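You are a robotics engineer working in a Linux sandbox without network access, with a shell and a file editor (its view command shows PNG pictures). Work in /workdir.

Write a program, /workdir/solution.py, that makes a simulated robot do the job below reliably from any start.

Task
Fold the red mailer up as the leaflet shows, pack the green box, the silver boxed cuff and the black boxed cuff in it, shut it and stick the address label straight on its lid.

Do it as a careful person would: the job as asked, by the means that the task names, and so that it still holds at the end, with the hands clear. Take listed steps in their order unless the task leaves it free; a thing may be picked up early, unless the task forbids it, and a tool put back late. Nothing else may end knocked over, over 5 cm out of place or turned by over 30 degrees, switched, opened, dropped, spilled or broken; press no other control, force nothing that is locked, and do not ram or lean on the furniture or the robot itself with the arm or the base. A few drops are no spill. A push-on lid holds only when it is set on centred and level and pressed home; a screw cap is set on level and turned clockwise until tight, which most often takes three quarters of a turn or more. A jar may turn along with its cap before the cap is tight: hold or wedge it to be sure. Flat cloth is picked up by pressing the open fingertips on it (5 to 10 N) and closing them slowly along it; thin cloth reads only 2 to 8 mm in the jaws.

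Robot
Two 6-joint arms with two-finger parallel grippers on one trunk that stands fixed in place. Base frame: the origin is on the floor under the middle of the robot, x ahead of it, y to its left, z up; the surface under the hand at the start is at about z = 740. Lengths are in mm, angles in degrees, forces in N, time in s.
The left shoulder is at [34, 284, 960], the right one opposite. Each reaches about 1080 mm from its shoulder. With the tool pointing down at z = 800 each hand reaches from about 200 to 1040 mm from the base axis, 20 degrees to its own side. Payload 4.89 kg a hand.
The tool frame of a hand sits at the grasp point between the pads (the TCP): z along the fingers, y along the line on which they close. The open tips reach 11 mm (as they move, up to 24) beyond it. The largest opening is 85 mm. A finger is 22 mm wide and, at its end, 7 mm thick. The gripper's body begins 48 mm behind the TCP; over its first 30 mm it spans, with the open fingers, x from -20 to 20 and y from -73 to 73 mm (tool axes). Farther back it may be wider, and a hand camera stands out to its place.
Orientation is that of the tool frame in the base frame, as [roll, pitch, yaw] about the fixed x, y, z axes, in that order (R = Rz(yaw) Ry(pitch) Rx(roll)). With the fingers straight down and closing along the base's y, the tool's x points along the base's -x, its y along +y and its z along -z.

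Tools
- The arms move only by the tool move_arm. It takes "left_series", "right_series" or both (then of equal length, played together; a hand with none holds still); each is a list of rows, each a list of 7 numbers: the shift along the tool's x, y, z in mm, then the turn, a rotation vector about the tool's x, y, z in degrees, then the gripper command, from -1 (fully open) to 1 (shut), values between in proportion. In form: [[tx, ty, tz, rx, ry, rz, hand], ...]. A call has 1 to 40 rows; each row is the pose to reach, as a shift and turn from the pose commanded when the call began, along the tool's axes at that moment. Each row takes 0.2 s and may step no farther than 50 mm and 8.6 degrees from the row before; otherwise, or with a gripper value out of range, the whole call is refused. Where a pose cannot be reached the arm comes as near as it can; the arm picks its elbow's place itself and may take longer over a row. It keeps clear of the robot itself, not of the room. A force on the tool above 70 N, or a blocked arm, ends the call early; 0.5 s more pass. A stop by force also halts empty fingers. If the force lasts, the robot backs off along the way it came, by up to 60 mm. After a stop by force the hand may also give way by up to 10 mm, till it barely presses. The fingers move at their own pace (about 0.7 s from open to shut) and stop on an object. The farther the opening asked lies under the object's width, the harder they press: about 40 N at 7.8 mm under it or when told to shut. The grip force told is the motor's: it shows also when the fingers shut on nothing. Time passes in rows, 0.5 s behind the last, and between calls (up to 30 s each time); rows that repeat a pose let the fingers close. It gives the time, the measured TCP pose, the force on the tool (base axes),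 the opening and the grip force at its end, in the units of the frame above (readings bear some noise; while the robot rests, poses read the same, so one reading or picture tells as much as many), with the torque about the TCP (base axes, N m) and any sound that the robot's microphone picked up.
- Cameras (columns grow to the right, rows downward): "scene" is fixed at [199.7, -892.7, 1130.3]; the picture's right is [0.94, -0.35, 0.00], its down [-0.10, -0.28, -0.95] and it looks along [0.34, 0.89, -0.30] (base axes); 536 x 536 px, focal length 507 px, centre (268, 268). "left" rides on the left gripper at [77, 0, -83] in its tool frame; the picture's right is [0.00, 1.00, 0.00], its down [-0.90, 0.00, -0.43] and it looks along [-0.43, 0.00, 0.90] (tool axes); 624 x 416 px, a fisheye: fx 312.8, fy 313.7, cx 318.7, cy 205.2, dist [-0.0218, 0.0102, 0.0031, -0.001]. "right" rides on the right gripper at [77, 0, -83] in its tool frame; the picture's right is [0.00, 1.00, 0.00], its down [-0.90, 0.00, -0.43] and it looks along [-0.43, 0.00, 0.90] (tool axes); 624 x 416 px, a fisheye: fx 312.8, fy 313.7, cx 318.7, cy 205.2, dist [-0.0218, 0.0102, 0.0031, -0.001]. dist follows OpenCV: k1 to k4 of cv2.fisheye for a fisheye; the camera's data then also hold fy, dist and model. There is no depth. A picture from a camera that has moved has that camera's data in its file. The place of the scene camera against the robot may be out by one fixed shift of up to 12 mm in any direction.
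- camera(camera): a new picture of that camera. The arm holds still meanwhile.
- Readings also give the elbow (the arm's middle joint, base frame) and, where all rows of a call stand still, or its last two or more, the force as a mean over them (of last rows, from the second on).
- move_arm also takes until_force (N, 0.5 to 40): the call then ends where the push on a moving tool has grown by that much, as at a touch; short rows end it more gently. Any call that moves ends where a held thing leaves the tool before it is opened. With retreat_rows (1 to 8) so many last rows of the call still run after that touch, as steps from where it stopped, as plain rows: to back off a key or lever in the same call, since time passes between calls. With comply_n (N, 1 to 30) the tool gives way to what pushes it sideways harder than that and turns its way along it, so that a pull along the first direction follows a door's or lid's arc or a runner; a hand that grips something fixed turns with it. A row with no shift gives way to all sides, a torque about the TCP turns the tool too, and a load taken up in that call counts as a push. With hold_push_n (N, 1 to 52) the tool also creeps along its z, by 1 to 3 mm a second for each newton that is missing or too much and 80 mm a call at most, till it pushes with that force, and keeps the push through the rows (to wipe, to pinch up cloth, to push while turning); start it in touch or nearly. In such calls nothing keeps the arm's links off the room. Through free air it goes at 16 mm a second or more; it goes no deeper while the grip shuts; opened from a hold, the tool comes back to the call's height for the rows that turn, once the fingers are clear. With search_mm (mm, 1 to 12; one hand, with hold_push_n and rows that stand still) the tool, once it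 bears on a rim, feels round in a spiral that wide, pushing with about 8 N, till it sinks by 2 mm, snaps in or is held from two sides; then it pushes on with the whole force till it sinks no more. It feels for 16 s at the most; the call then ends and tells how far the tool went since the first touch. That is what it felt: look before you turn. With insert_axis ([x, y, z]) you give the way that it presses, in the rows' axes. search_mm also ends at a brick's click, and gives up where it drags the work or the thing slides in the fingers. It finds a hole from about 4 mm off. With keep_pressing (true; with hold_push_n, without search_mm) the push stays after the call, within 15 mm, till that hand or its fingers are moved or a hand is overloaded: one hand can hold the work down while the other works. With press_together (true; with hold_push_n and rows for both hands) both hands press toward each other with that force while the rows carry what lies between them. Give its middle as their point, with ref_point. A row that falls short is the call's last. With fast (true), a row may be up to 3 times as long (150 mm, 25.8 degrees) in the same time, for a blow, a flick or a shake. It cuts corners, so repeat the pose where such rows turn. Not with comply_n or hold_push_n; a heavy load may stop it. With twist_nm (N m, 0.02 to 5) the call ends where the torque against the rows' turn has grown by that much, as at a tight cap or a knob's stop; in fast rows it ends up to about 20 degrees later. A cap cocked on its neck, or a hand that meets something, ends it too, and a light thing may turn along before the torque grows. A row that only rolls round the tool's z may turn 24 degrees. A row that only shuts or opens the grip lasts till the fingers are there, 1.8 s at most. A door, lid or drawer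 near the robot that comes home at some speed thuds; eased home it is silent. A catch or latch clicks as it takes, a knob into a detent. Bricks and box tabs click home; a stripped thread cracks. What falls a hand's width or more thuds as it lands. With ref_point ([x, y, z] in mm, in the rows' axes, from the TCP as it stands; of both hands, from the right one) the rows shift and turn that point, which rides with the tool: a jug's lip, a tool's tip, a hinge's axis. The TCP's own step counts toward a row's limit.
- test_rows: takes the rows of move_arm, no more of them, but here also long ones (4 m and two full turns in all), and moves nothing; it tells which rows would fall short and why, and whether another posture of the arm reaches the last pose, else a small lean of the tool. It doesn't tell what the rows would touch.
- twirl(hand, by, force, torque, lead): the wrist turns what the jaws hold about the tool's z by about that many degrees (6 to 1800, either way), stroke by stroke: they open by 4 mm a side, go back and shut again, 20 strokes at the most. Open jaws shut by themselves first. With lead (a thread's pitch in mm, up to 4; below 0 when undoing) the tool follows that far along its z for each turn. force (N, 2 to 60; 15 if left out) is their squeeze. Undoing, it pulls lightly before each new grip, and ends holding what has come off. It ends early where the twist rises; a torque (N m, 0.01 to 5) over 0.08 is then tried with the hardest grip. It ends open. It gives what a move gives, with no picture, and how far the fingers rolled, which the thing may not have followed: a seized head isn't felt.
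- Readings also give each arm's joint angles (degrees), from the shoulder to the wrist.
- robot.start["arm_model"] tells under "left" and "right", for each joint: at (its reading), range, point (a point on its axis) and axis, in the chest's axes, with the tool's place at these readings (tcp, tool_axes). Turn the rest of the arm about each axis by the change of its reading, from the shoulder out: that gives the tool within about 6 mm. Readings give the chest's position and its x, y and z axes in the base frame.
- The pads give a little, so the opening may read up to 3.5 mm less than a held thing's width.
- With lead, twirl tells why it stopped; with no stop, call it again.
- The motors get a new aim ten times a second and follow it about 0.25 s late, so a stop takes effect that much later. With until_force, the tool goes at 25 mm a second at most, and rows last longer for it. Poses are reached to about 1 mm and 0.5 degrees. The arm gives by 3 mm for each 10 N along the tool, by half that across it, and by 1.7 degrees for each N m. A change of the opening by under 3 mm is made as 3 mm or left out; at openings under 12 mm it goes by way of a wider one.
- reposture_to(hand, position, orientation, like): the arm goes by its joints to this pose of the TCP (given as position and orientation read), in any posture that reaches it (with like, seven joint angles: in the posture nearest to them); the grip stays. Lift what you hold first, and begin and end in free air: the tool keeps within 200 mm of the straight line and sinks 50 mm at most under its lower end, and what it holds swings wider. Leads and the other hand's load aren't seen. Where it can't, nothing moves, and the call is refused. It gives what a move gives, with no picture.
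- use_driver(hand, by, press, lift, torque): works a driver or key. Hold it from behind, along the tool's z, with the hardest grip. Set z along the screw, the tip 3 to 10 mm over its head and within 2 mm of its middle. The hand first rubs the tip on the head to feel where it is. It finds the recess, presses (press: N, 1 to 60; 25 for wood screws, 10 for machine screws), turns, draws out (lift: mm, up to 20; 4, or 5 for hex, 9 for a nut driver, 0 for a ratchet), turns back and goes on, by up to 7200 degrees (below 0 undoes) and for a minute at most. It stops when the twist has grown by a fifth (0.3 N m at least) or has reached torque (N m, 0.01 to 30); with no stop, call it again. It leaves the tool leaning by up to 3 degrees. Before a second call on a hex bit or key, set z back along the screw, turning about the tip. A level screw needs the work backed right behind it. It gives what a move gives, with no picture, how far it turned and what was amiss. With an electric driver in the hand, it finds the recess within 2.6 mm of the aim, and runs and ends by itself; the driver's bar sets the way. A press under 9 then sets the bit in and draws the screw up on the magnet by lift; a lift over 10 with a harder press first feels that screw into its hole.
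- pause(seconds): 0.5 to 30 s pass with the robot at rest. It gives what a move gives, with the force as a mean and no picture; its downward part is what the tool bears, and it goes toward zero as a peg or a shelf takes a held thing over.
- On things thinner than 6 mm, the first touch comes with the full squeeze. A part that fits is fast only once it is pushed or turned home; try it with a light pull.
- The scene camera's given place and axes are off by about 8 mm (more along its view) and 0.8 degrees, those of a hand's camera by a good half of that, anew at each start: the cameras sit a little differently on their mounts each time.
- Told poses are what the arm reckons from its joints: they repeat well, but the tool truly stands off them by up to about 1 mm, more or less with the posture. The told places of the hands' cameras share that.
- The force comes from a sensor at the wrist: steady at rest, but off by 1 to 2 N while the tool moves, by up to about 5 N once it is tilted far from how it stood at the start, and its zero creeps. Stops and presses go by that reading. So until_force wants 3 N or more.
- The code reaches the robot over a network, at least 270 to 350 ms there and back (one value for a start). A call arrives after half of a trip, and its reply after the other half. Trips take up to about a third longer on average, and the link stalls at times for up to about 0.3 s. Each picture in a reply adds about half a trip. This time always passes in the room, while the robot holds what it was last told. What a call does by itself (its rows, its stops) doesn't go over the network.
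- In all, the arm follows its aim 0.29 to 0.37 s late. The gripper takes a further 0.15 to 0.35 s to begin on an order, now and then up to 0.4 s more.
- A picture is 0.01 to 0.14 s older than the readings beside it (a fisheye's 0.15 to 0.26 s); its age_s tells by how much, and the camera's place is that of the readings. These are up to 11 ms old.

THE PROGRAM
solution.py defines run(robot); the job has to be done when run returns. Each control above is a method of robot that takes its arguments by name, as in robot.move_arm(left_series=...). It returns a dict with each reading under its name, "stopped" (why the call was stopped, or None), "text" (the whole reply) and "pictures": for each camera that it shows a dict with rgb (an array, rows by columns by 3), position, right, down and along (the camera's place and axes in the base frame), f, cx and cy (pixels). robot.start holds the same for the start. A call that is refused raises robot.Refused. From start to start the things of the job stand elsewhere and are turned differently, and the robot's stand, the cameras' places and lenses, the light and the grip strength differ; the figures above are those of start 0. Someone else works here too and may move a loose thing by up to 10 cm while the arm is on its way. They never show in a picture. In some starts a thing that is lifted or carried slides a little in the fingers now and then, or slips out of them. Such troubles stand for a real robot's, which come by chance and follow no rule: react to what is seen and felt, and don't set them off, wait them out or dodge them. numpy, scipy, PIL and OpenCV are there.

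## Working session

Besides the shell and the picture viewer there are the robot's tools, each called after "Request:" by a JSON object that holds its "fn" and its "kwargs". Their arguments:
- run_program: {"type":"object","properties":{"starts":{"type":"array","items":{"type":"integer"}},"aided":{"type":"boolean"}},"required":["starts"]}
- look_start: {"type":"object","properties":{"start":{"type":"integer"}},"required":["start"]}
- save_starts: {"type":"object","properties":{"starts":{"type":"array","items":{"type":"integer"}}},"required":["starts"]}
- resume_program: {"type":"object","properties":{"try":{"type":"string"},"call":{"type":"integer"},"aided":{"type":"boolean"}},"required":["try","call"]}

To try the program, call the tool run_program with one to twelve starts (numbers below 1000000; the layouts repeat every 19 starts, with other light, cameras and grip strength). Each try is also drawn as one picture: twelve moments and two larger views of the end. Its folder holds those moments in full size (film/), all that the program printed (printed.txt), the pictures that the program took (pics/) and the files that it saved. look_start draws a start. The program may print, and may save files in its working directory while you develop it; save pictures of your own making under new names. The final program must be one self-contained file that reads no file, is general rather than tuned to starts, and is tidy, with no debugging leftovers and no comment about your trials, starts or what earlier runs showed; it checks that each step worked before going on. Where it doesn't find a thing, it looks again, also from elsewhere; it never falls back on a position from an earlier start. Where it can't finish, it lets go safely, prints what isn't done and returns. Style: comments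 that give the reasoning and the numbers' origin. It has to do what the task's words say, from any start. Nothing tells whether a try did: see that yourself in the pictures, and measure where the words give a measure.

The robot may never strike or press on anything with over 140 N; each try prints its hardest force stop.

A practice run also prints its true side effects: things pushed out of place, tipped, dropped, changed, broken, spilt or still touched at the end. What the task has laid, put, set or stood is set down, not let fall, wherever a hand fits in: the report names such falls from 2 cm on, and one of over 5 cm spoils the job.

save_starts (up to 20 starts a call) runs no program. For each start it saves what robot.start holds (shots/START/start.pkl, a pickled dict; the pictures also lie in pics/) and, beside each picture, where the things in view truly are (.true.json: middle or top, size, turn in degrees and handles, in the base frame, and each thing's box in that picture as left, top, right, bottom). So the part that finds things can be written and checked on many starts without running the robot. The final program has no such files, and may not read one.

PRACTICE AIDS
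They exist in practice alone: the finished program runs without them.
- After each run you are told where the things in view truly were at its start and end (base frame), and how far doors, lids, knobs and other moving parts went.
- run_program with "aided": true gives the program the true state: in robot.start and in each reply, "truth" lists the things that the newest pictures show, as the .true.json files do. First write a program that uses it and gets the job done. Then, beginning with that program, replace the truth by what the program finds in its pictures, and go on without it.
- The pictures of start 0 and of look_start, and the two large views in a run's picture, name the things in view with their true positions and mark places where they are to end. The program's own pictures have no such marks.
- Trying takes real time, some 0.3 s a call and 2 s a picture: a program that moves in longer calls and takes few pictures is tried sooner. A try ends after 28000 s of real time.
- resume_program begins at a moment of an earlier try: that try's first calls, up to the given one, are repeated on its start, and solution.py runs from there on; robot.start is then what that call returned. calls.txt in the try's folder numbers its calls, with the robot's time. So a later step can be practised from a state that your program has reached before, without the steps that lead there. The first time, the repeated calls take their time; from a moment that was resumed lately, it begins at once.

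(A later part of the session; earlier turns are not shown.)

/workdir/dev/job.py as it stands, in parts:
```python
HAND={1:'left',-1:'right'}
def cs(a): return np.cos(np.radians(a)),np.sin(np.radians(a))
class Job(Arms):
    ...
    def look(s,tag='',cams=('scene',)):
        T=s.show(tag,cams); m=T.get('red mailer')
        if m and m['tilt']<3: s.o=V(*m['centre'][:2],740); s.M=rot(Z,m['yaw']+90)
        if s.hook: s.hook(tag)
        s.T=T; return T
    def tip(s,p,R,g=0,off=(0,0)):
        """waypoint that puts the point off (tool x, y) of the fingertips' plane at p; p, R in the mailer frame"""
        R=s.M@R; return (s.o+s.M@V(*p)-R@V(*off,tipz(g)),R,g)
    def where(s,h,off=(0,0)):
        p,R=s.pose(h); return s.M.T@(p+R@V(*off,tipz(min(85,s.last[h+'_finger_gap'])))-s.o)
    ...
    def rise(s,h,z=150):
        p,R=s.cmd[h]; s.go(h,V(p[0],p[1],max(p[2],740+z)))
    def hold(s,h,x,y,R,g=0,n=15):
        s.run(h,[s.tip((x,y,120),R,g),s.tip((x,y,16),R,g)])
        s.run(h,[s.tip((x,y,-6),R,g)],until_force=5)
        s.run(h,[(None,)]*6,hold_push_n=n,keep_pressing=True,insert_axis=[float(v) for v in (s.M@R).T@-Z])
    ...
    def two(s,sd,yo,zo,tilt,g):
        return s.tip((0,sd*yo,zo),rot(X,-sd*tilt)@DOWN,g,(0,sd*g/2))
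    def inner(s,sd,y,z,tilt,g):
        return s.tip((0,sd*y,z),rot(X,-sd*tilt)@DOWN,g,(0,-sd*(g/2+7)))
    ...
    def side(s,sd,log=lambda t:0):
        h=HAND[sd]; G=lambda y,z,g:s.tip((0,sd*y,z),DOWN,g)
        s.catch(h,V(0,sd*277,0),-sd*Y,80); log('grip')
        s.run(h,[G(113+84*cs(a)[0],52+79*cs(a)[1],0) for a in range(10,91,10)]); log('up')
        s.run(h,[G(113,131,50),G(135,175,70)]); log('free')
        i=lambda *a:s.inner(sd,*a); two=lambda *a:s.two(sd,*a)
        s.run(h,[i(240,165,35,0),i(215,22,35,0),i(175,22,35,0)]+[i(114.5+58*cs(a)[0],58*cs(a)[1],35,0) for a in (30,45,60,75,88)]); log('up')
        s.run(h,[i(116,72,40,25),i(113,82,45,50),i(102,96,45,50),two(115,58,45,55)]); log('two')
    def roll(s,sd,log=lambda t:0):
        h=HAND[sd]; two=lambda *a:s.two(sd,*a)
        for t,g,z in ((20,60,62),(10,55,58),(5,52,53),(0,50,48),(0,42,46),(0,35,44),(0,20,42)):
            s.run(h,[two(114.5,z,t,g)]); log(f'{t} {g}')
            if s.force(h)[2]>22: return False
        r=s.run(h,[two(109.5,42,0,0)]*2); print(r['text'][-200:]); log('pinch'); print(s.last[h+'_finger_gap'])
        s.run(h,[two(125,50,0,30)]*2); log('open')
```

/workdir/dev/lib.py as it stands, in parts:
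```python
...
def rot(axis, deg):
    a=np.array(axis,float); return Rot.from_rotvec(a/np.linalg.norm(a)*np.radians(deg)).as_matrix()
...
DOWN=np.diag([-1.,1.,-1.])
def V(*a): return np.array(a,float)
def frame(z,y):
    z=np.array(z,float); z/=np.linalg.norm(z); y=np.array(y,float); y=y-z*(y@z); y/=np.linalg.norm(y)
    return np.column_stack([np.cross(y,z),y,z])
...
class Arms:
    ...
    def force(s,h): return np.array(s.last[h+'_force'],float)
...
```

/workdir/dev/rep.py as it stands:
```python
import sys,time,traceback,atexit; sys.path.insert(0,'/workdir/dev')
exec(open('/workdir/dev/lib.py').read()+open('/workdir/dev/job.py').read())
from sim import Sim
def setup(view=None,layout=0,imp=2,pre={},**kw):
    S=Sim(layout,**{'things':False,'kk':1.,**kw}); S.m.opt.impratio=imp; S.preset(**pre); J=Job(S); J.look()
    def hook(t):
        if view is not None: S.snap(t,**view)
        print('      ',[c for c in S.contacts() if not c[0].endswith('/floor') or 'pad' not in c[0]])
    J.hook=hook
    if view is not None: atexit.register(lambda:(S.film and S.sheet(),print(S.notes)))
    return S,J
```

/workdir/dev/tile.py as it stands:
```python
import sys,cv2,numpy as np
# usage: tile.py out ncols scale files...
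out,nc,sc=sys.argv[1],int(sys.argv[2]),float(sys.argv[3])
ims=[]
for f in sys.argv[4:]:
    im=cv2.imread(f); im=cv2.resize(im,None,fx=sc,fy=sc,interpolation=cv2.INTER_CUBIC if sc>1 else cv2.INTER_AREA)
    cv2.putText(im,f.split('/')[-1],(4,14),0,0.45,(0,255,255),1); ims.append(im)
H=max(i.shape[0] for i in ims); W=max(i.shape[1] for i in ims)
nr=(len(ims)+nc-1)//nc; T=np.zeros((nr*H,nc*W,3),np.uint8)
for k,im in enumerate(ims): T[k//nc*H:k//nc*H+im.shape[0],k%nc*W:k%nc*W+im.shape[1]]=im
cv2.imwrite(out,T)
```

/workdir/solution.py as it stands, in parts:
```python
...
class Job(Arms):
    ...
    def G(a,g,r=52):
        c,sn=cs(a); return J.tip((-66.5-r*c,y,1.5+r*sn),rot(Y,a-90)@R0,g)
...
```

```bash
cd /workdir; python dev/tile.py tmp/a.png 2 1.3 runs/003_start0/pics/005_right.png runs/003_start0/pics/010_right.png runs/003_start0/pics/014_right.png runs/003_start0/pics/025_left.png; for r in 017 018 019 020 021; do echo == $r; cat runs/${r}_start0/printed.txt | cut -c1-220 | tail -22; done
```

```text
== 017
0 | ([543.0, -30.0, 742.0], -88.0, 0) fw=102 lfe=-39 rfe=-14 | F [ 0.9  6.  12.3] [-0.4  0.2 -0.2]
at 120 | ([544.0, -30.0, 741.0], -87.0, 0) fw=126 lfe=-38 llw=1 rfe=-8 rwt=1 | F [ 1.1  5.9 12.3] [-0.4 -0.4  0.5]
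42.9 0.1
   back | ([545.0, -31.0, 741.0], -87.0, 0) fw=106 lbe=1 lfe=-38 rfe=3 rwt=1 | F [ 1.3  5.  12.1] [ 0.2 -0.2  0.3]
at 120 | ([545.0, -31.0, 742.0], -87.0, 0) fw=124 lfe=-38 llw=1 rfe=-8 rwt=1 | F [ 1.4  4.8 12.5] [-1.  -0.9  0.3]
42.9 0.0
   back | ([545.0, -31.0, 741.0], -87.0, 0) fw=106 lbe=1 lfe=-38 rfe=2 rwt=1 | F [ 0.9  4.  12.4] [-0.1  0.   0.6]
at 150 | ([545.0, -31.0, 742.0], -87.0, 0) fw=115 lbe=1 lfe=-38 rfe=-8 rwt=1 | F [ 1.2  3.8 12.5] [-1.3 -0.3 -0.4]
23.5 0.0
   back | ([545.0, -31.0, 741.0], -87.0, 0) fw=106 lbe=1 lfe=-38 rfe=2 rwt=1 | F [ 1.1  3.7 12.4] [-0.2 -0.6  0.5]
at 180 | ([545.0, -31.0, 741.0], -86.0, 0) fw=101 lfe=-38 llw=1 rfe=-8 rwt=1 | F [ 0.9  3.6 12.5] [-0.1 -0.2  0.2]
2.4 0.0
   back | ([545.0, -31.0, 741.0], -86.0, 0) fw=105 lbe=1 lfe=-38 rfe=2 rwt=1 | F [ 1.   3.6 12.6] [-0.2 -0.1  0.2]
== 018
start | ([539.0, -30.0, 741.0], -89.0, 0) fw=70 | F [ 4.   3.  14.9] [ 2.  -1.1 -1.1]
held | ([539.0, -30.0, 741.0], -89.0, 0) fw=70 | F [ 0.1 -0.5 -0.2] [-4.7 -2.8 19.6]
ear | ([539.0, -30.0, 741.0], -89.0, 0) fw=64 lfe=161 | F [0.2 1.9 0.6] [-4.2 -2.1 19.5]
back | ([539.0, -30.0, 741.0], -89.0, 0) fw=62 lfe=87 | F [ 0.1  1.6 -0.4] [-4.5 -2.2 19.7]
   rub z0 -0.2 d 4 [-14.6 274.7  -0.3] [0.4 6.5 1.5]
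rub | ([539.0, -32.0, 741.0], -88.0, 0) fw=62 lfe=87 liw=29 lwt=19 | F [-0.4  5.7  3.8] [-4.  -3.5 19. ]
120 | ([542.0, -40.0, 741.0], -90.0, 0) fw=62 lfe=87 liw=106 lwt=12 | F [-4.4 -8.2 19.5] [-0.6 -6.2 21. ]
rest | ([542.0, -40.0, 741.0], -90.0, 0) fw=62 lfe=87 liw=56 lwt=6 | F [-0.6 -0.6  0.2] [ 1.3 -4.5 18.5]
== 019
60.1 0.5
10 55 | ([542.0, -39.0, 741.0], -90.0, 0) fw=63 lfe=91 liw=97 low=90 lwt=9 | F [-2.   0.2  8.7] [ 0.9 -3.9 18.7]
55.7 2.7
0 50 | ([542.0, -39.0, 741.0], -90.0, 0) fw=63 lfe=91 liw=102 low=90 lwt=7 | F [-8.2  1.7 37. ] [ 1.9 -3.8 19.7]
56.3 28.4
0 35 | ([542.0, -39.0, 741.0], -90.0, 0) fw=63 lfe=90 liw=103 low=90 lwt=6 | F [ -9.4 -15.6  45.1] [ 2.1 -3.7 19.5]
50.8 38.8
Traceback (most recent call last):
  File "solution.py", line 120, in run
    J.run('left',[two(114.5,z,t,g)]); J.look(f'{t} {g}',C); print(J.last['left_finger_gap'],J.last['left_finger_force'])
    ~~~~~^^^^^^^^^^^^^^^^^^^^^^^^^^^
  File "solution.py", line 78, in run
    def run(s,h,ws,**kw): return s.play(**{h:ws},**kw)
                                 ~~~~~~^^^^^^^^^^^^^^^
  File "solution.py", line 47, in play
    if 'as much as was asked' not in s.last['stopped']: raise RuntimeError(s.last['stopped'])
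                                                        ^^^^^^^^^^^^^^^^^^^^^^^^^^^^^^^^^^^^^
RuntimeError: stopped in row 1 (right hand): the force on the tool passed its limit at 70 N (the readings are from after the stop); the commanded pose is now the measured one
== 020
start | ([540.0, -31.0, 741.0], -88.0, 0) fw=77 lfe=-1 rfe=-1 | F [ 0.5  0.6 12.8] [ 2.1 -1.1 -1.1]
from 77.0 to 70 wait 0 torque 0.106 rest 70.3 gap 80.7
from 70.3 to 92 wait 0 torque -0.289 rest 76.7 gap 80.3
from 76.7 to 60 wait 0 torque 0.081 rest 60.2 gap 80.3
from 60.2 to 92 wait 0 torque -0.327 rest 76.7 gap 80.3
from 76.7 to 92 wait 25 torque -0.115 rest 76.7 gap 80.1
from 76.7 to 110 wait 0 torque -0.405 rest 76.7 gap 80.7
from 76.7 to 45 wait 0 torque 0.046 rest 60.0 gap 80.1
from 60.0 to 92 wait 0 torque -0.378 rest 76.7 gap 80.3
from 76.7 to 120 wait 0 torque -0.573 rest 76.7 gap 80.1
from 76.7 to 120 wait 25 torque -0.629 rest 76.7 gap 80.1
== 021
start | ([540.0, -31.0, 741.0], -88.0, 0) fw=77 lfe=-1 rfe=-1 | F [ 0.5  0.6 12.8] [ 2.1 -1.1 -1.1]
held | ([540.0, -30.0, 741.0], -88.0, 0) fw=77 lfe=-1 rfe=-1 | F [-0.6  0.2 -0.2] [-4.4 -2.4 19.7]
ear | ([540.0, -30.0, 741.0], -88.0, 0) fw=77 lfe=80 rfe=-1 | F [-0.4  0.2  0.1] [-3.3 -2.6 19.3]
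   rub z0 0.0 d 4 [ -0.7 275.1   0.2] [ 0.   6.6 -0.1]
rubbed | ([540.0, -33.0, 741.0], -88.0, 0) fw=77 lfe=80 liw=35 lwt=21 rfe=-1 | F [-0.9  3.6  2.4] [-3.9 -3.5 19.2]
grip | ([540.0, -33.0, 741.0], -88.0, 0) fw=77 lfe=80 liw=78 lwt=13 rfe=-1 | F [0.4 3.8 3.2] [-4.6 -4.6 20. ]
up | ([540.0, -33.0, 741.0], -88.0, 0) fw=75 lfe=90 liw=-3 low=90 lwt=3 rfe=-1 | F [-4.4  1.  15.5] [-3.4 -3.1 19.6]
free | ([540.0, -33.0, 741.0], -88.0, 0) fw=75 lfe=80 liw=24 low=42 lwt=8 rfe=-1 | F [ 0.3 -0.7 -0.3] [-4.1 -4.  20.1]
up | ([540.0, -33.0, 741.0], -88.0, 0) fw=74 lfe=89 liw=25 low=88 lwt=8 rfe=-1 | F [-0.5  2.7  0. ] [-4.  -3.5 19.7]
two | ([540.0, -33.0, 741.0], -88.0, 0) fw=73 lfe=112 liw=48 low=96 lwt=14 rfe=-1 | F [0.  3.3 1.3] [-3.9 -3.2 19.5]
20 60 | ([541.0, -33.0, 741.0], -88.0, 0) fw=71 lfe=108 liw=71 low=96 lwt=18 rfe=-1 | F [0.9 1.2 1.9] [-3.8 -3.3 20.1]
10 55 | ([541.0, -33.0, 741.0], -88.0, 0) fw=71 lfe=103 liw=89 low=94 lwt=16 rfe=-1 | F [-2.4  0.   6.7] [-3.6 -3.4 19.7]
5 52 | ([541.0, -33.0, 741.0], -88.0, 0) fw=71 lfe=92 liw=104 low=91 lwt=11 rfe=-1 | F [-4.5  0.2 15.7] [-3.3 -2.9 19.3]
0 50 | ([541.0, -33.0, 741.0], -88.0, 0) fw=71 lfe=91 liw=106 low=91 lwt=12 rfe=-1 | F [-6.8  0.  25.5] [-2.7 -3.  18.8]
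end | ([541.0, -33.0, 741.0], -88.0, 0) fw=71 lfe=91 liw=106 low=91 lwt=12 rfe=-1 | F [-6.8  0.  25.5] [-2.7 -3.  18.8]
```

View /workdir/tmp/a.png

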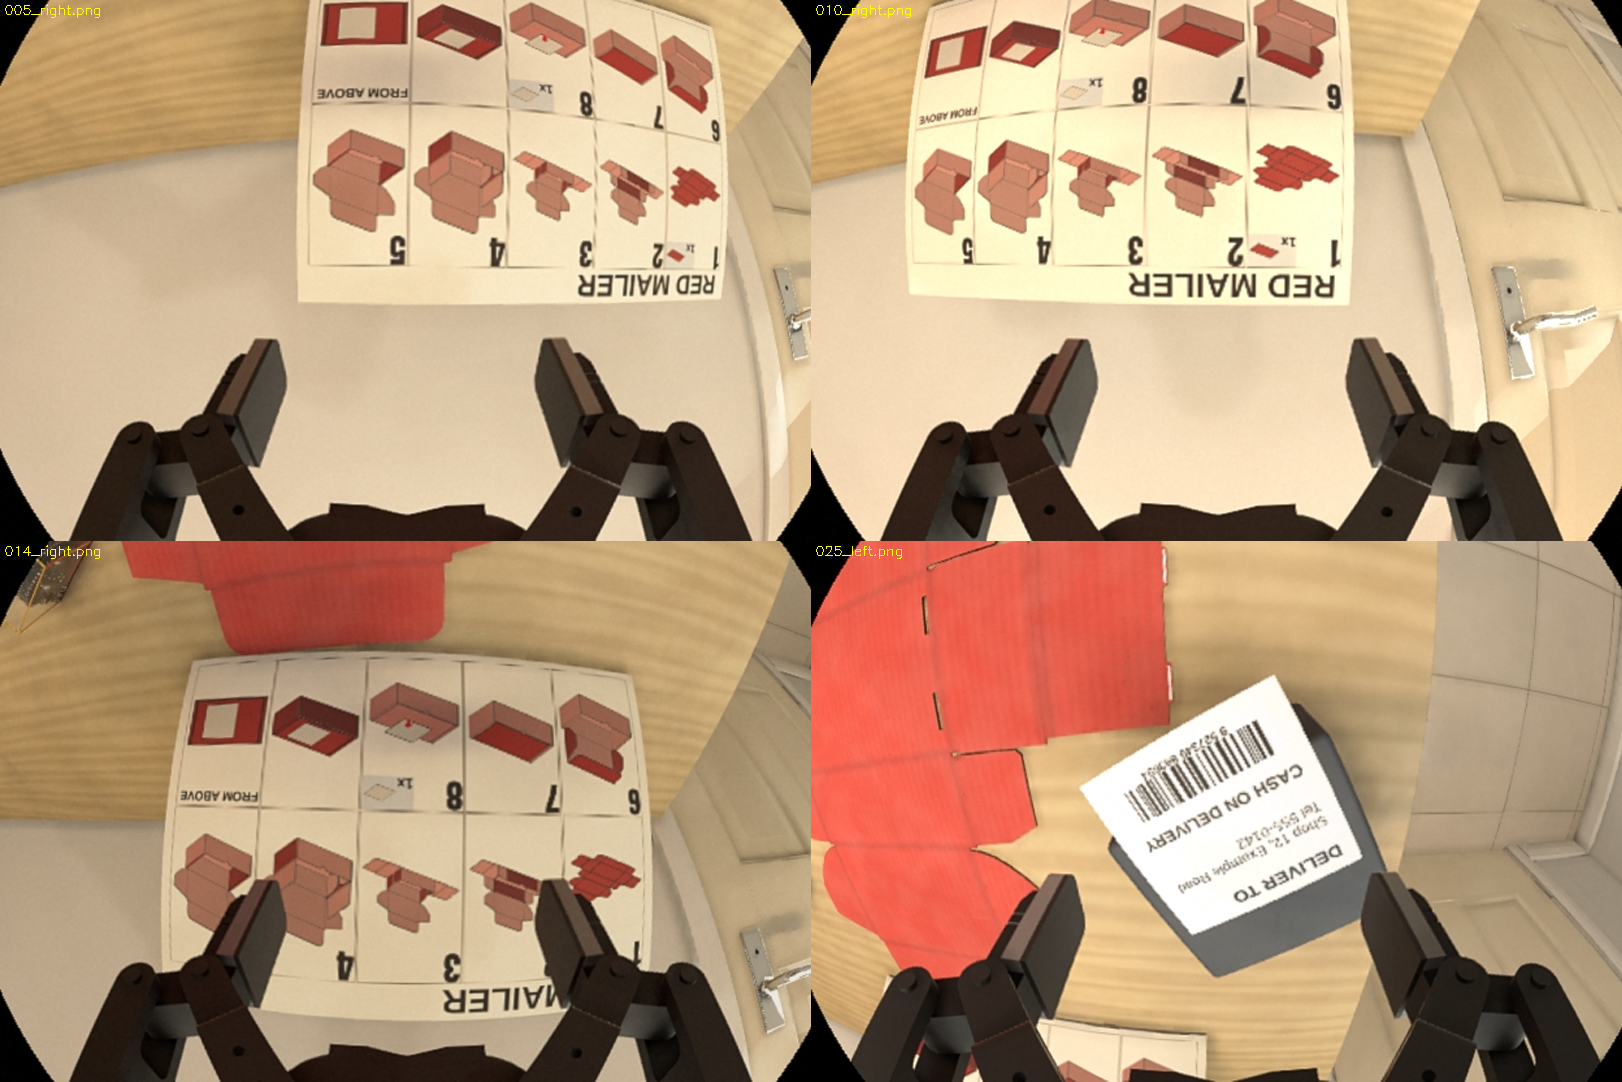

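```bash
cd /workdir; sed -n '/^def run(robot/,$p' runs/021_start0/solution.py; sed -n '/^def run(robot/,$p' runs/016_start0/solution.py; tail -30 runs/016_start0/calls.txt
```

```text
def run(robot,J=None):
    J=J or Job(robot); C=('left',); J.look('start')
    J.run('right',[(J.cmd['right'][0]+V(-30,0,20),)]); J.rise('right'); J.rise('left')
    J.run('left',[J.tip((0,180,170),DOWN)])
    J.hold('right',0,-45,DOWN,0,20); J.look('held')
    at=J.ear(1,-1,80); J.run('left',[at(120),at(120,130)])
    R=rot(X,-20)@DOWN
    J.run('left',[J.tip((-120,80,130),R),J.tip((-120,80,45),R),J.tip((-78,80,45),R),J.tip((-110,80,45),R),J.tip((-110,80,130),R)]); J.look('ear')
    log=lambda t:J.look(t,C)
    J.side(1,log); J.roll(1,log); J.look('end')
def run(robot):
    A=Arms(robot)
    M=rot(Z,1.5); o=V(539,-30,740)
    W=lambda x,y,z:o+M@V(x,y,z)
    y=-30; cor=V(0,-7,tipz(0)); hx=-66.5
    def at(a,rad,tilt=-40):
        t=np.radians(a); Rk=M@rot(Y,tilt)@rot(Z,90)@DOWN
        return (W(hx-rad*np.cos(t)-1.5*np.sin(t),y,max(8,1.5+rad*np.sin(t)-1.5*np.cos(t)))-Rk@cor,Rk)
    A.play(right=[at(b,62) for b in (75,65,55)]); A.show('rest',('right',))
    RL=M@rot(X,-35)@rot(Y,15)@rot(Z,-90)@DOWN
    A.go('left',A.cmd['left'][0]+V(0,0,25)); A.go('left',W(55,95,45),RL); A.go('left',W(55,95,10),until_force=5)
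    A.play(left=[(None,)]*5,hold_push_n=12,keep_pressing=True,insert_axis=[float(v) for v in RL.T@-Z])
    tl=lambda a:np.interp(a,[55,120,175],[-40,-40,-10])
    for ang in (145,160,175):
        A.play(right=[at(b,62,tl(b)) for b in np.linspace(55,ang,12)]); A.show(f'at {ang}',('right',))
        A.play(right=[at(b,62,tl(b)) for b in np.linspace(ang,55,12)]); A.show(f'   back',('right',))
    robot.pause(seconds=20); A.show('later',('right',))
41 70.8 s move_arm
42 71.1 s camera
43 74.8 s move_arm
44 75.1 s camera
45 78.2 s move_arm
46 78.6 s camera
47 82.3 s move_arm
48 82.7 s camera
49 85.8 s move_arm
50 86.1 s camera
51 87.8 s move_arm
52 88.1 s camera
53 89.5 s move_arm
54 91.2 s move_arm
55 92.9 s move_arm
56 94.9 s move_arm
57 98.4 s move_arm
58 98.7 s camera
59 102.2 s move_arm
60 102.5 s camera
61 106.1 s move_arm
62 106.4 s camera
63 109.9 s move_arm
64 110.2 s camera
65 113.7 s move_arm
66 114.0 s camera
67 117.5 s move_arm
68 118.0 s camera
69 138.9 s pause
70 139.3 s camera
```

```bash
cd /workdir; cat > tmp/e.py <<'E'
def run(robot,J=None):
    J=J or Job(robot); C=('left',); J.look('start')
    J.run('right',[(J.cmd['right'][0]+V(-30,0,20),)]); J.rise('right'); J.rise('left')
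    J.run('left',[J.tip((0,180,170),DOWN)])
    J.hold('right',0,-45,DOWN,0,20); J.look('held')
    sd,e,wall=1,-1,90
    c,sn=cs(wall); up=V(e*c,0,sn); inn=V(-e*sn,0,c); H=V(e*66.5,sd*110,1.5)
    def at(a,zz=22,rr=45):
        c,sn=cs(a); d=V(0,sd,0)*c+inn*sn; nrm=V(0,sd,0)*sn-inn*c
        R=rot(Y,-e*np.interp(a,[60,150],[0,18]))@rot(X,-sd*np.interp(a,[60,150],[42,20]))@DOWN
        p=H+up*zz+d*rr+nrm*(1.5+11*abs(nrm[0])+5*abs(nrm[1])); p[2]=zz
        return J.tip(p,R)
    J.run('left',[at(-70,110,100),at(-70)]+[at(a) for a in np.arange(-60,171,10)],step=30); J.look('ear max',C)
    J.run('left',[at(120),at(120,130)]); J.look('ear rest',C)
    R=rot(X,-20)@DOWN
    J.run('left',[J.tip((-120,80,130),R),J.tip((-120,80,45),R),J.tip((-70,80,45),R),J.tip((-110,80,45),R),J.tip((-110,80,130),R)]); J.look('ear')
    log=lambda t:J.look(t,C)
    J.side(1,log); J.roll(1,log); J.look('end')
E
cat dev/lib.py dev/job.py tmp/e.py > solution.py
```

```text
(no output)
```

Request:
{"fn": "resume_program", "kwargs": {"try": "016_start0", "call": 68, "aided": true}}

```text
start 0: the program crashed; ended at 172 s after 31 calls; force stops 0; side effects: po mailer is still touched; picture: runs/022_start0/film.png
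truly, at the start (base frame, mm): red mailer middle [531.0, -30.0, 741.0], turned -89.0 degrees; green box middle [397.0, 284.0, 751.0], turned -23.0 degrees; red mailer inside top [535.0, -30.0, 743.0], turned -89.0 degrees; boxed cuff middle [547.0, -377.0, 774.0], turned 65.0 degrees; boxed cuff middle [730.0, -280.0, 774.0], turned -57.0 degrees; address label middle [614.0, 282.0, 815.0], turned -61.0 degrees; red mailer right inner wall middle [537.0, -268.0, 741.0], turned to 0.0 degrees (shut 90.0, open 0.0); label feeder middle [643.0, 298.0, 777.0], turned -61.0 degrees; red mailer right wall top middle [536.0, -226.0, 741.0], turned to 0.0 degrees (shut 90.0, open 0.0); red mailer left back ear middle [632.0, 113.0, 741.0], turned to 0.0 degrees (shut 90.0, open 0.0); red mailer right outer wall middle [535.0, -183.0, 741.0], turned to -0.0 degrees (shut 90.0, open 0.0); red mailer left lid wing middle [738.0, 107.0, 741.0], turned to 0.0 degrees (shut 90.0, open 0.0); red mailer left wall top middle [526.0, 166.0, 741.0], turned to 0.0 degrees (shut 90.0, open 0.0); red mailer left inner wall middle [525.0, 208.0, 741.0], turned to 0.0 degrees (shut 90.0, open 0.0); red mailer right front ear middle [430.0, -173.0, 741.0], turned to -0.0 degrees (shut 90.0, open 0.0); red mailer left outer wall middle [527.0, 123.0, 741.0], turned to -0.0 degrees (shut 90.0, open 0.0)
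truly, at the end (base frame, mm): red mailer middle [543.0, -33.0, 741.0], turned -87.0 degrees; green box middle [397.0, 284.0, 751.0], turned -23.0 degrees; red mailer inside top [547.0, -33.0, 743.0], turned -87.0 degrees; boxed cuff middle [547.0, -377.0, 774.0], turned 65.0 degrees; boxed cuff middle [730.0, -280.0, 774.0], turned -57.0 degrees; address label middle [614.0, 282.0, 815.0], turned -61.0 degrees; red mailer front wall middle [477.0, -36.0, 781.0], turned to 89.9 degrees (shut 90.0, open 0.0); red mailer left inner wall middle [533.0, 190.0, 773.0], turned to 47.9 degrees (shut 90.0, open 0.0); red mailer right outer wall middle [551.0, -186.0, 742.0], turned to 0.0 degrees (shut 90.0, open 0.0); red mailer left front ear middle [502.0, 76.0, 780.0], turned to 89.0 degrees (shut 90.0, open 0.0); red mailer back wall middle [650.0, -28.0, 741.0], turned to -0.0 degrees (shut 90.0, open 0.0); red mailer right front ear middle [465.0, -171.0, 780.0], turned to -38.7 degrees (shut 90.0, open 0.0); red mailer left wall top middle [534.0, 163.0, 742.0], turned to 4.3 degrees (shut 90.0, open 0.0); red mailer left outer wall middle [536.0, 120.0, 742.0], turned to 0.0 degrees (shut 90.0, open 0.0); red mailer right back ear middle [655.0, -168.0, 742.0], turned to 0.0 degrees (shut 90.0, open 0.0); red mailer right wall top middle [553.0, -229.0, 742.0], turned to 0.0 degrees (shut 90.0, open 0.0)
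truly, parts that move: red mailer right inner wall turns from 90 (shut) to 0 (open) degrees: 0 at the start, 0 to 0 on the way, -0 at the end; red mailer right wall top turns from 90 (shut) to 0 (open) degrees: 0 at the start, 0 to 0 on the way, 0 at the end; red mailer left back ear turns from 90 (shut) to 0 (open) degrees: 0 at the start, 0 to 0.4 on the way, 0.4 at the end; red mailer right outer wall turns from 90 (shut) to 0 (open) degrees: -0 at the start, -0 to 0.2 on the way, 0 at the end; red mailer left lid wing turns from 90 (shut) to 0 (open) degrees: 0 at the start, 0 to 0.1 on the way, 0.1 at the end; red mailer left wall top turns from 90 (shut) to 0 (open) degrees: 0 at the start, -1 to 17.3 on the way, 4.3 at the end; red mailer left inner wall turns from 90 (shut) to 0 (open) degrees: 0 at the start, 0 to 93 on the way, 47.9 at the end; red mailer right front ear turns from 90 (shut) to 0 (open) degrees: -0 at the start, -38.7 to -0 on the way, -38.7 at the end
start | ([543.0, -31.0, 741.0], -87.0, 0) fw=90 lfe=-39 rfe=-39 | F [ 0.6  4.6 12.6] [ 1.9 -0.8 -0.8]
held | ([543.0, -31.0, 741.0], -87.0, 0) fw=90 lfe=-39 rfe=-39 | F [ 0.1 -0.2  0.8] [-4.5 -2.3 19.8]
ear max | ([543.0, -31.0, 741.0], -87.0, 0) fw=82 lfe=168 rfe=-39 | F [ 0.9  1.7 -0.4] [-4.3 -2.3 19.8]
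ear rest | ([543.0, -31.0, 741.0], -87.0, 0) fw=82 lfe=89 rfe=-39 | F [-0.1  1.2  0.2] [-3.5 -2.6 19. ]
ear | ([543.0, -31.0, 741.0], -87.0, 0) fw=90 lfe=89 rfe=-39 | F [0.  0.6 0.6] [-3.5 -2.6 19.4]
   rub z0 -0.2 d 5 [  0.4 275.    0.8] [0.4 9.  0.3]
rubbed | ([543.0, -33.0, 741.0], -87.0, 0) fw=90 lfe=89 liw=40 lwt=17 rfe=-39 | F [-1.3  4.   3.8] [-3.3 -3.9 19.1]
grip | ([543.0, -33.0, 741.0], -87.0, 0) fw=90 lfe=89 liw=93 lwt=-1 rfe=-39 | F [-14.4  -2.1  61.2] [ 0.8 -3.  18.9]
Traceback (most recent call last):
  File "solution.py", line 155, in run
    J.side(1,log); J.roll(1,log); J.look('end')
    ~~~~~~^^^^^^^
  File "solution.py", line 126, in side
    s.run(h,[G(113+84*cs(a)[0],52+79*cs(a)[1],0) for a in range(10,91,10)]); log('up')
    ~~~~~^^^^^^^^^^^^^^^^^^^^^^^^^^^^^^^^^^^^^^^^^^^^^^^^^^^^^^^^^^^^^^^^^^
  File "solution.py", line 78, in run
    def run(s,h,ws,**kw): return s.play(**{h:ws},**kw)
                                 ~~~~~~^^^^^^^^^^^^^^^
  File "solution.py", line 47, in play
    if 'as much as was asked' not in s.last['stopped']: raise RuntimeError(s.last['stopped'])
                                                        ^^^^^^^^^^^^^^^^^^^^^^^^^^^^^^^^^^^^^
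RuntimeError: stopped in row 5 (left hand): the held thing left the tool; the commanded pose is now the measured one
```

```bash
cd /workdir; ls runs/022_start0/pics | tail; python dev/tile.py tmp/a.png 2 1.2 $(ls runs/022_start0/pics/*_left.png | tail -3) runs/022_start0/film/$(ls runs/022_start0/film | tail -1)
```

```text
103_left.json
103_left.png
105_left.json
105_left.png
107_scene.json
107_scene.png
122_left.json
122_left.png
124_left.json
124_left.png
```

View /workdir/tmp/a.png

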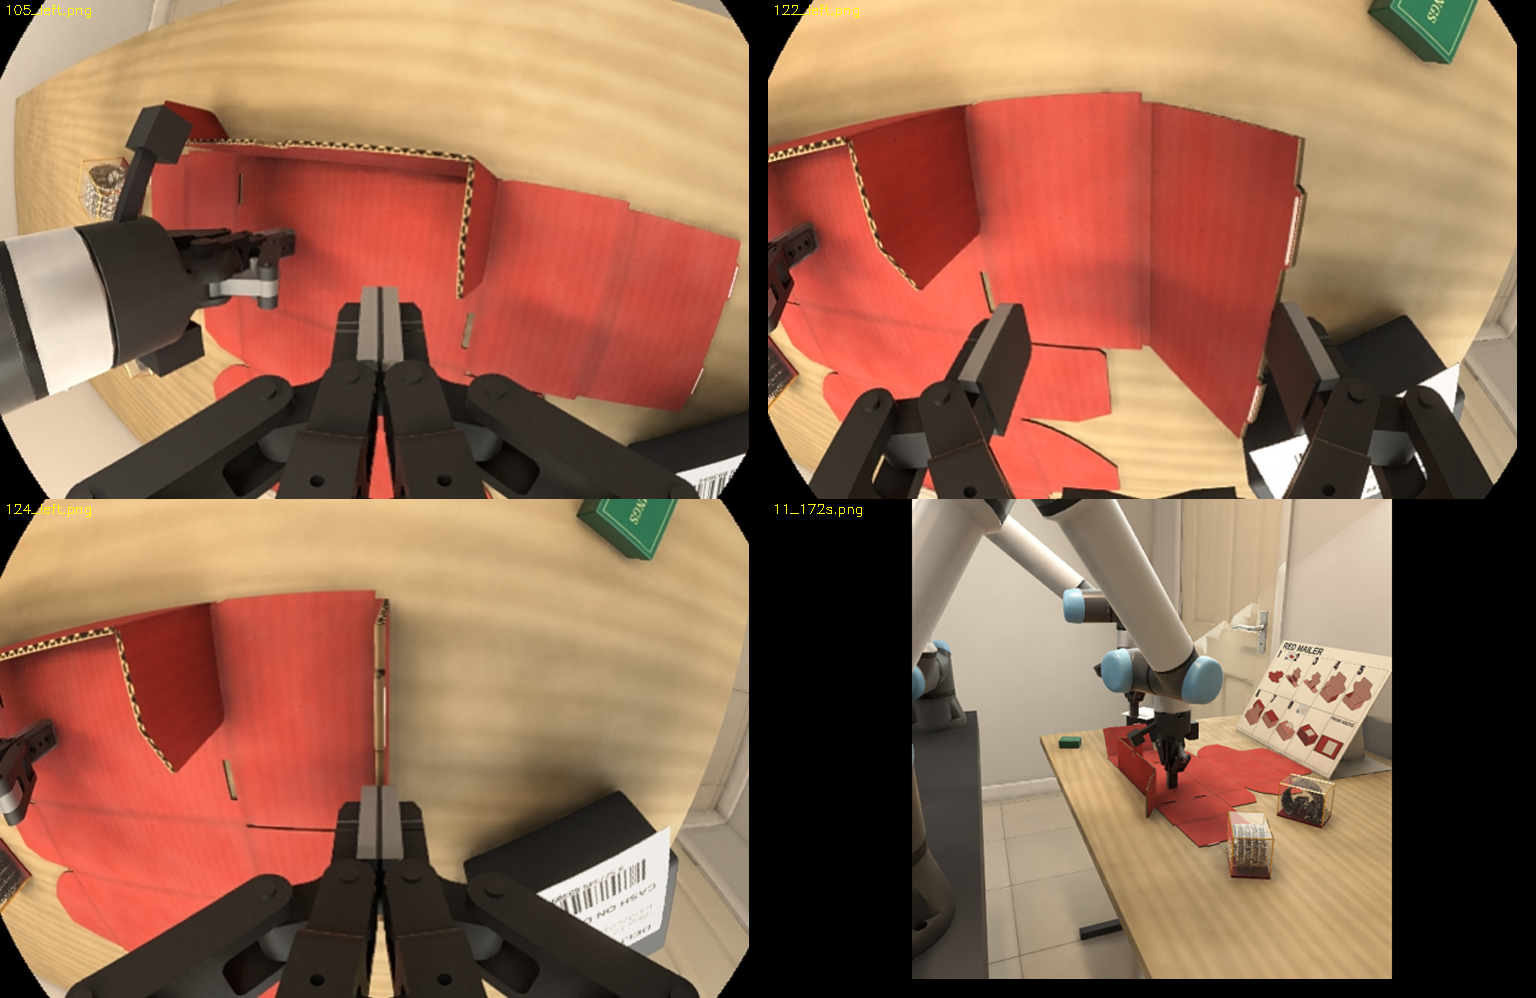

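```bash
cd /workdir; cat >> dev/job.py <<'E'
    def rub2(s,h,E,u,r,pre=4,top=65,n=5,shrink=2,cam=-X):
        """shut fingers rub a flap's edge up; u points from its edge to its hinge"""
        R=frame(-Z,u)
        if R[:,0]@cam<0: R=frame(-Z,-u)
        sg=np.sign(u@R[:,1]); off=(0,sg*7); at=lambda d,z,t=0:s.tip(E+u*d+Z*z,rot(np.cross(Z,u),-t)@R,0,off)
        s.run(h,[at(-8,120),at(-8,8)]); s.run(h,[at(-8,-6)],until_force=3); z0=s.where(h,off)[2]+.3
        s.run(h,[at(-6,z0+.8),at(-3,z0)]); d=-3; F0=s.force(h)
        while -(s.force(h)-F0)@s.M@u<pre and d<10: d+=1; s.run(h,[at(d,z0)])
        print('   rub z0',round(z0,1),'d',d,s.where(h,off),s.force(h))
        arc=[(d+r-(r-shrink*k/n)*cs(top*k/n)[0],z0+(r-shrink*k/n)*cs(top*k/n)[1]) for k in range(1,n+1)]
        s.run(h,[at(*a) for a in arc])
        return at,arc
    def side2(s,sd,log=lambda t:0,rub=True):
        h=HAND[sd]; i=lambda *a:s.inner(sd,*a); two=lambda *a:s.two(sd,*a)
        if rub:
            s.rub2(h,V(0,sd*277,0),-sd*Y,80); log('rub')
        s.run(h,[i(265,70,15,0),i(295,45,35,0),i(290,14,45,0)]); log('back')
        s.run(h,[i(255,13,45,0)]); log('under')
        s.run(h,[i(245,35,45,0),i(228,50,45,0)]); log('lift')
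        s.run(h,[i(113+r*cs(a)[0],r*cs(a)[1],t,0) for a,r,t in ((35,120,45),(50,118,45),(65,116,45))]); log('65')
        s.run(h,[i(113+r*cs(a)[0],r*cs(a)[1],t,0) for a,r,t in ((80,115,40),(95,114,35),(110,112,30))]); log('110')
        s.run(h,[i(70,100,25,55)]); log('open')
        s.run(h,[two(115,66,25,58)]); log('two')
E
cat > tmp/t.py <<'E'
exec(open('/workdir/dev/rep.py').read().replace("print(S.notes)","print(sorted(S.notes.items(),key=lambda k:-k[1])[:6])"))
S,J=setup(dict(az=185,el=8,at=(0,150,70),fov=380),pre=dict(fw=90,lfe=90))
J.run('left',[J.tip((0,180,170),DOWN)])
J.hold('right',0,-45,DOWN,0,20)
log=lambda t:J.look(t)
J.side2(1,log); J.roll(1,log); J.look('end')
E
python tmp/t.py
```

```text
 | ([531.0, -30.0, 741.5], -89.0, 0) fw=90 lfe=90 | F [0. 0. 0.] [0. 0. 0.]
   rub z0 0.3 d 2 [ -0.  275.8   0.2] [-0.1  4.1  0.1]
rub | ([531.2, -37.7, 741.6], -89.0, 0) fw=90 lfe=90 liw=37 lwt=24 | F [-0.   2.3  2.5] [ 0.  -3.9 20. ]
       [('left pad-1/left inner wall', 3.3)]
back | ([531.2, -37.5, 741.6], -89.0, 0) fw=90 lfe=90 liw=11 lwt=5 | F [ 0. -0. -0.] [ 0.  -0.2 20. ]
       []
under | ([531.6, -45.1, 741.7], -88.9, 0) fw=90 lfe=90 liw=18 | F [-0.6 27.6  9.1] [  0.3 -15.7  19.9]
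       [('left back-1/left inner wall', 29.0)]
lift | ([531.9, -49.2, 741.6], -88.9, 0) fw=89 lfe=89 liw=40 low=7 lwt=7 | F [ 0.  -0.9 -1.6] [ 0.1 -7.8 20. ]
       [('left back-1/left inner wall', 0.5)]
65 | ([531.9, -48.8, 741.5], -88.9, 0) fw=89 lfe=89 liw=39 low=44 lwt=22 | F [-0.   1.   0.4] [ 0.  -1.6 20. ]
       [('left pad-1/left inner wall', 1.1)]
110 | ([531.9, -48.8, 741.5], -88.9, 0) fw=89 lfe=90 liw=42 low=87 lwt=30 | F [-0.   0.7  1.7] [-0.  -0.7 20. ]
       [('left front ear/left outer wall', 0.3), ('left pad1/left inner wall', 1.8)]
open | ([531.9, -48.9, 741.5], -88.9, 0) fw=91 lfe=88 liw=54 low=48 lwt=64 | F [-0.2  4.5 12.5] [-0.  -1.2 19.9]
       [('left front ear/left inner wall', 6.5), ('left pad1/left inner wall', 13.2)]
two | ([531.9, -50.1, 741.4], -88.8, 0) fw=90 lfe=115 liw=30 low=49 lwt=87 | F [-0.6 12.6 34. ] [ 0.2 -5.1 20. ]
       [('left front ear/left inner wall', 22.8), ('left pad1/left inner wall', 36.3)]
20 60 | ([531.9, -51.2, 741.4], -88.8, 0) fw=90 lfe=116 liw=24 low=46 lwt=93 | F [-0.5 15.5 39.6] [ 0.2 -6.2 20. ]
       [('left front ear/left inner wall', 27.2), ('left pad1/left inner wall', 42.7)]
end | ([531.9, -51.2, 741.4], -88.8, 0) fw=90 lfe=116 liw=24 low=46 lwt=93 | F [-0.5 15.5 39.6] [ 0.2 -6.2 20. ]
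       [('left front ear/left inner wall', 27.2), ('left pad1/left inner wall', 42.7)]
[]
```

View /workdir/tmp/a.png

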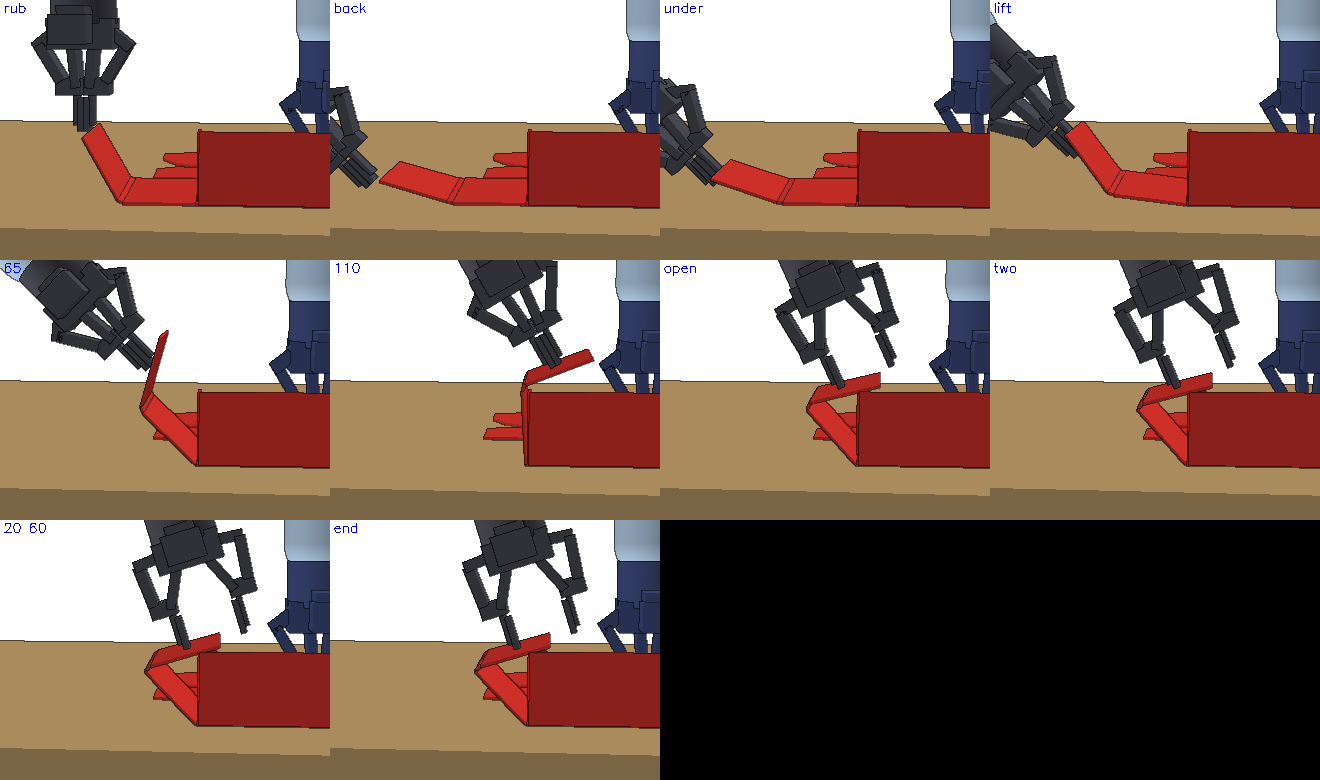

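```bash
cd /workdir; python - <<'E'
s=open('dev/job.py').read()
s=s[:s.index('    def rub2(')]
s+='''    def scoop(s,h,E,u,r,pre=4,top=40,n=3,shrink=1.5,cam=-X,g=78,depth=28,log=lambda t:0,rub=True):
        """rub a flap up a little, get the outer finger under it and end gripping it upright; u points from its edge to its hinge"""
        R0=frame(-Z,u)
        if R0[:,0]@cam<0: R0=frame(-Z,-u)
        sg=np.sign(u@R0[:,1]); off=(0,-sg*g/2)
        at=lambda d,z,t=3.5,g=g:s.tip(E+u*d+Z*z,rot(np.cross(Z,u),-t)@R0,g,(0,-sg*g/2))
        if rub:
            s.run(h,[at(-8,120),at(-8,8)]); s.run(h,[at(-8,-6)],until_force=3); z0=s.where(h,off)[2]+.3
            s.run(h,[at(-6,z0+.8),at(-3,z0)]); d=-3; F0=s.force(h)
            while -(s.force(h)-F0)@s.M@u<pre and d<10: d+=1; s.run(h,[at(d,z0)])
            print('   rub z0',round(z0,1),'d',d,s.where(h,off),s.force(h))
            s.run(h,[at(d+r-(r-shrink*k/n)*cs(top*k/n)[0],z0+(r-shrink*k/n)*cs(top*k/n)[1]) for k in range(1,n+1)])
            log('rubbed')
        s.run(h,[at(-8,r*.6,12),at(-10,20,30),at(-4,7,40)]); log('back')
        s.run(h,[at(14,7,40),at(26,18,40),at(r-(r-depth)*cs(45)[0],(r-depth)*cs(45)[1],35)]); log('under')
        s.run(h,[at(r-1.5-(r-depth)*cs(70)[0],(r-depth)*cs(70)[1],15,50),at(r-1.5,r-depth,0,20),at(r-1.5,r-depth,0,3),at(r,r-depth,0,0),(None,)]); log('grip')
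    def side2(s,sd,log=lambda t:0,rub=True):
        h=HAND[sd]; G=lambda y,z,g:s.tip((0,sd*y,z),DOWN,g)
        s.scoop(h,V(0,sd*277,0),-sd*Y,80,log=log,rub=rub)
        s.run(h,[G(113+84*cs(a)[0],52+79*cs(a)[1],0) for a in range(10,91,10)]); log('up')
        s.run(h,[G(113,131,50),G(135,175,70)]); log('free')
        i=lambda *a:s.inner(sd,*a); two=lambda *a:s.two(sd,*a)
        s.run(h,[i(240,165,35,0),i(215,22,35,0),i(175,22,35,0)]+[i(114.5+58*cs(a)[0],58*cs(a)[1],35,0) for a in (30,45,60,75,88)]); log('up')
        s.run(h,[i(116,72,40,25),i(113,82,45,50),i(102,96,45,50),two(115,58,45,55)]); log('two')
'''
open('dev/job.py','w').write(s)
E
python tmp/t.py
```

```text
 | ([531.0, -30.0, 741.5], -89.0, 0) fw=90 lfe=90 | F [0. 0. 0.] [0. 0. 0.]
   rub z0 0.7 d 2 [ -0.  275.8   0.8] [-0.1  4.3 -0. ]
rubbed | ([531.1, -33.9, 741.6], -89.0, 0) fw=90 lfe=90 liw=20 lwt=18 | F [-0.   2.   0.8] [ 0.1 -5.7 20.1]
       [('left pad1/left inner wall', 2.1)]
back | ([531.1, -33.5, 741.6], -89.0, 0) fw=90 lfe=90 liw=6 lwt=6 | F [ 0. -0. -0.] [ 0.  -0.3 20. ]
       []
under | ([531.1, -33.5, 741.6], -89.0, 0) fw=90 lfe=90 liw=12 low=14 lwt=12 | F [-0.   0.4 -0.1] [-0.  -0.3 20. ]
       [('left pad1/left inner wall', 0.3)]
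grip | ([531.0, -29.7, 742.2], -89.0, 0) fw=90 lfe=90 liw=47 low=23 lwt=19 rbe=1 rlw=1 row=1 | F [  0.3 -12.7  -5.9] [-0.3 11.1 19.5]
       [('left pad1/left inner wall', 9.5), ('left pad-1/left inner wall', 31.4)]
up | ([530.9, -27.0, 751.9], -89.0, 4) bw=-1 fw=89 lfe=90 liw=1 low=87 lwt=-3 rbe=3 rlw=4 row=3 rwt=2 | F [-0.2  1.3 -9.4] [ 0.1 -0.7 18.8]
       [('left front ear/left outer wall', 0.3), ('right front ear/right outer wall', 13.5), ('left pad1/left inner wall', 7.2), ('left pad-1/left inner wall', 4.2)]
free | ([530.7, -27.4, 741.6], -88.8, 0) fw=89 lfe=90 liw=17 low=36 lwt=7 rbe=3 rlw=4 row=2 rwt=2 | F [-0.  0.  0.] [-0.  -0.1 20.1]
       []
up | ([530.7, -27.6, 741.6], -88.8, 0) fw=89 lfe=90 liw=20 low=88 lwt=8 rbe=3 rlw=4 row=1 rwt=2 | F [-0.   1.8  0.7] [ 0.  -0.6 20. ]
       [('left front ear/left outer wall', 0.3), ('left back-1/left outer wall', 1.7)]
two | ([530.5, -36.0, 741.6], -88.2, 0) fw=77 lfe=111 liw=29 low=95 lwt=26 rbe=3 rfe=1 rlw=4 row=2 rwt=2 | F [-0.1  1.7  1.3] [ 0.  -1.1 20.6]
       [('left front ear/left outer wall', 3.4), ('left pad-1/left inner wall', 2.1)]
20 60 | ([530.5, -36.1, 741.6], -88.2, 0) fw=78 lfe=107 liw=51 low=94 lwt=40 rbe=3 rfe=1 rlw=4 row=1 rwt=2 | F [-0.   0.7  2.2] [-0.  -0.7 20. ]
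       [('left front ear/left outer wall', 0.9), ('left front ear/left wall top', 1.1), ('left front ear/left inner wall', 4.0), ('left pad-1/left inner wall', 2.2)]
10 55 | ([530.5, -36.1, 741.6], -88.2, 0) fw=79 lfe=98 liw=72 low=92 lwt=39 rbe=3 rfe=1 rlw=4 row=1 rwt=2 | F [-0.   0.4  2.6] [-0.  -0.5 20. ]
       [('left front ear/left outer wall', 0.7), ('left front ear/left wall top', 3.0), ('left front ear/left inner wall', 7.4), ('left pad-1/left inner wall', 2.3)]
5 52 | ([530.5, -36.1, 741.6], -88.2, 0) fw=81 lfe=96 liw=81 low=91 lwt=42 rbe=3 rfe=1 rlw=4 row=1 rwt=2 | F [ 0.  -0.   2.2] [-0.  -0.3 20. ]
       [('left front ear/left outer wall', 0.1), ('left front ear/left wall top', 3.3), ('left front ear/left inner wall', 4.7), ('left pad-1/left inner wall', 1.8)]
0 50 | ([530.5, -36.1, 741.6], -88.2, 0) fw=83 lfe=94 liw=82 low=90 lwt=49 rbe=3 rfe=1 rlw=4 row=1 rwt=2 | F [-0.   0.1  2.2] [-0.  -0.1 20. ]
       [('left front ear/left wall top', 2.7), ('left front ear/left inner wall', 2.7), ('left pad1/left outer wall', 1.0), ('left pad-1/left inner wall', 1.7)]
0 42 | ([530.5, -36.3, 741.5], -88.2, 0) fw=84 lfe=93 liw=88 low=90 lwt=51 rbe=3 rfe=1 rlw=4 row=1 rwt=2 | F [ 0. -0.  2.] [ 0.  -0.8 20. ]
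       [('left front ear/left wall top', 1.9), ('left front ear/left inner wall', 1.5), ('left pad1/left outer wall', 1.0), ('left pad-1/left inner wall', 1.7)]
0 35 | ([530.5, -36.4, 741.5], -88.2, 0) fw=85 lfe=92 liw=93 low=90 lwt=54 rbe=3 rfe=1 rlw=4 row=1 rwt=2 | F [0.  0.1 2.1] [ 0. -1. 20.]
       [('left front ear/left wall top', 1.9), ('left front ear/left inner wall', 1.3), ('left pad1/left outer wall', 1.3), ('left pad-1/left inner wall', 1.8)]
0 20 | ([530.6, -37.1, 741.5], -88.2, 0) fw=86 lfe=90 liw=106 low=89 lwt=59 rbe=3 rfe=1 rlw=4 row=1 rwt=2 | F [ 0.  -0.1  2.4] [ 0.1 -2.3 20. ]
       [('left front ear/left wall top', 2.8), ('left front ear/left inner wall', 1.5), ('left pad1/left outer wall', 1.9), ('left pad-1/left inner wall', 2.2)]

pinch | ([530.6, -37.7, 741.5], -88.2, 0) fw=88 lfe=90 liw=130 low=90 lwt=50 rbe=3 rfe=1 rlw=4 row=1 rwt=2 | F [-0.1  0.7  2.1] [ 0.1 -2.  20. ]
       [('left front ear/left outer wall', 5.7), ('left front ear/left wall top', 2.4), ('left front ear/left inner wall', 12.9), ('left pad1/left outer wall', 42.0), ('left pad-1/left inner wall', 41.3)]
7.832756489755069
open | ([530.6, -37.4, 741.6], -88.2, 0) fw=88 lfe=90 liw=105 low=89 lwt=56 rbe=3 rfe=1 rlw=4 row=1 rwt=2 | F [ 0.1 -2.   0.3] [-0.   0.2 20. ]
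       [('left front ear/left outer wall', 1.8), ('left front ear/left inner wall', 2.7), ('left pad-1/left inner wall', 1.9)]
end | ([530.6, -37.4, 741.6], -88.2, 0) fw=88 lfe=90 liw=105 low=89 lwt=56 rbe=3 rfe=1 rlw=4 row=1 rwt=2 | F [ 0.1 -2.   0.3] [-0.   0.2 20. ]
       [('left front ear/left outer wall', 1.8), ('left front ear/left inner wall', 2.7), ('left pad-1/left inner wall', 1.9)]
[('touch left knuckle1/left inner wall', 0.9), ('touch left follower-1/left inner wall', 0.7), ('touch left follower1/left inner wall', 0.6), ('touch left driver-1/left inner wall', 0.4)]
```

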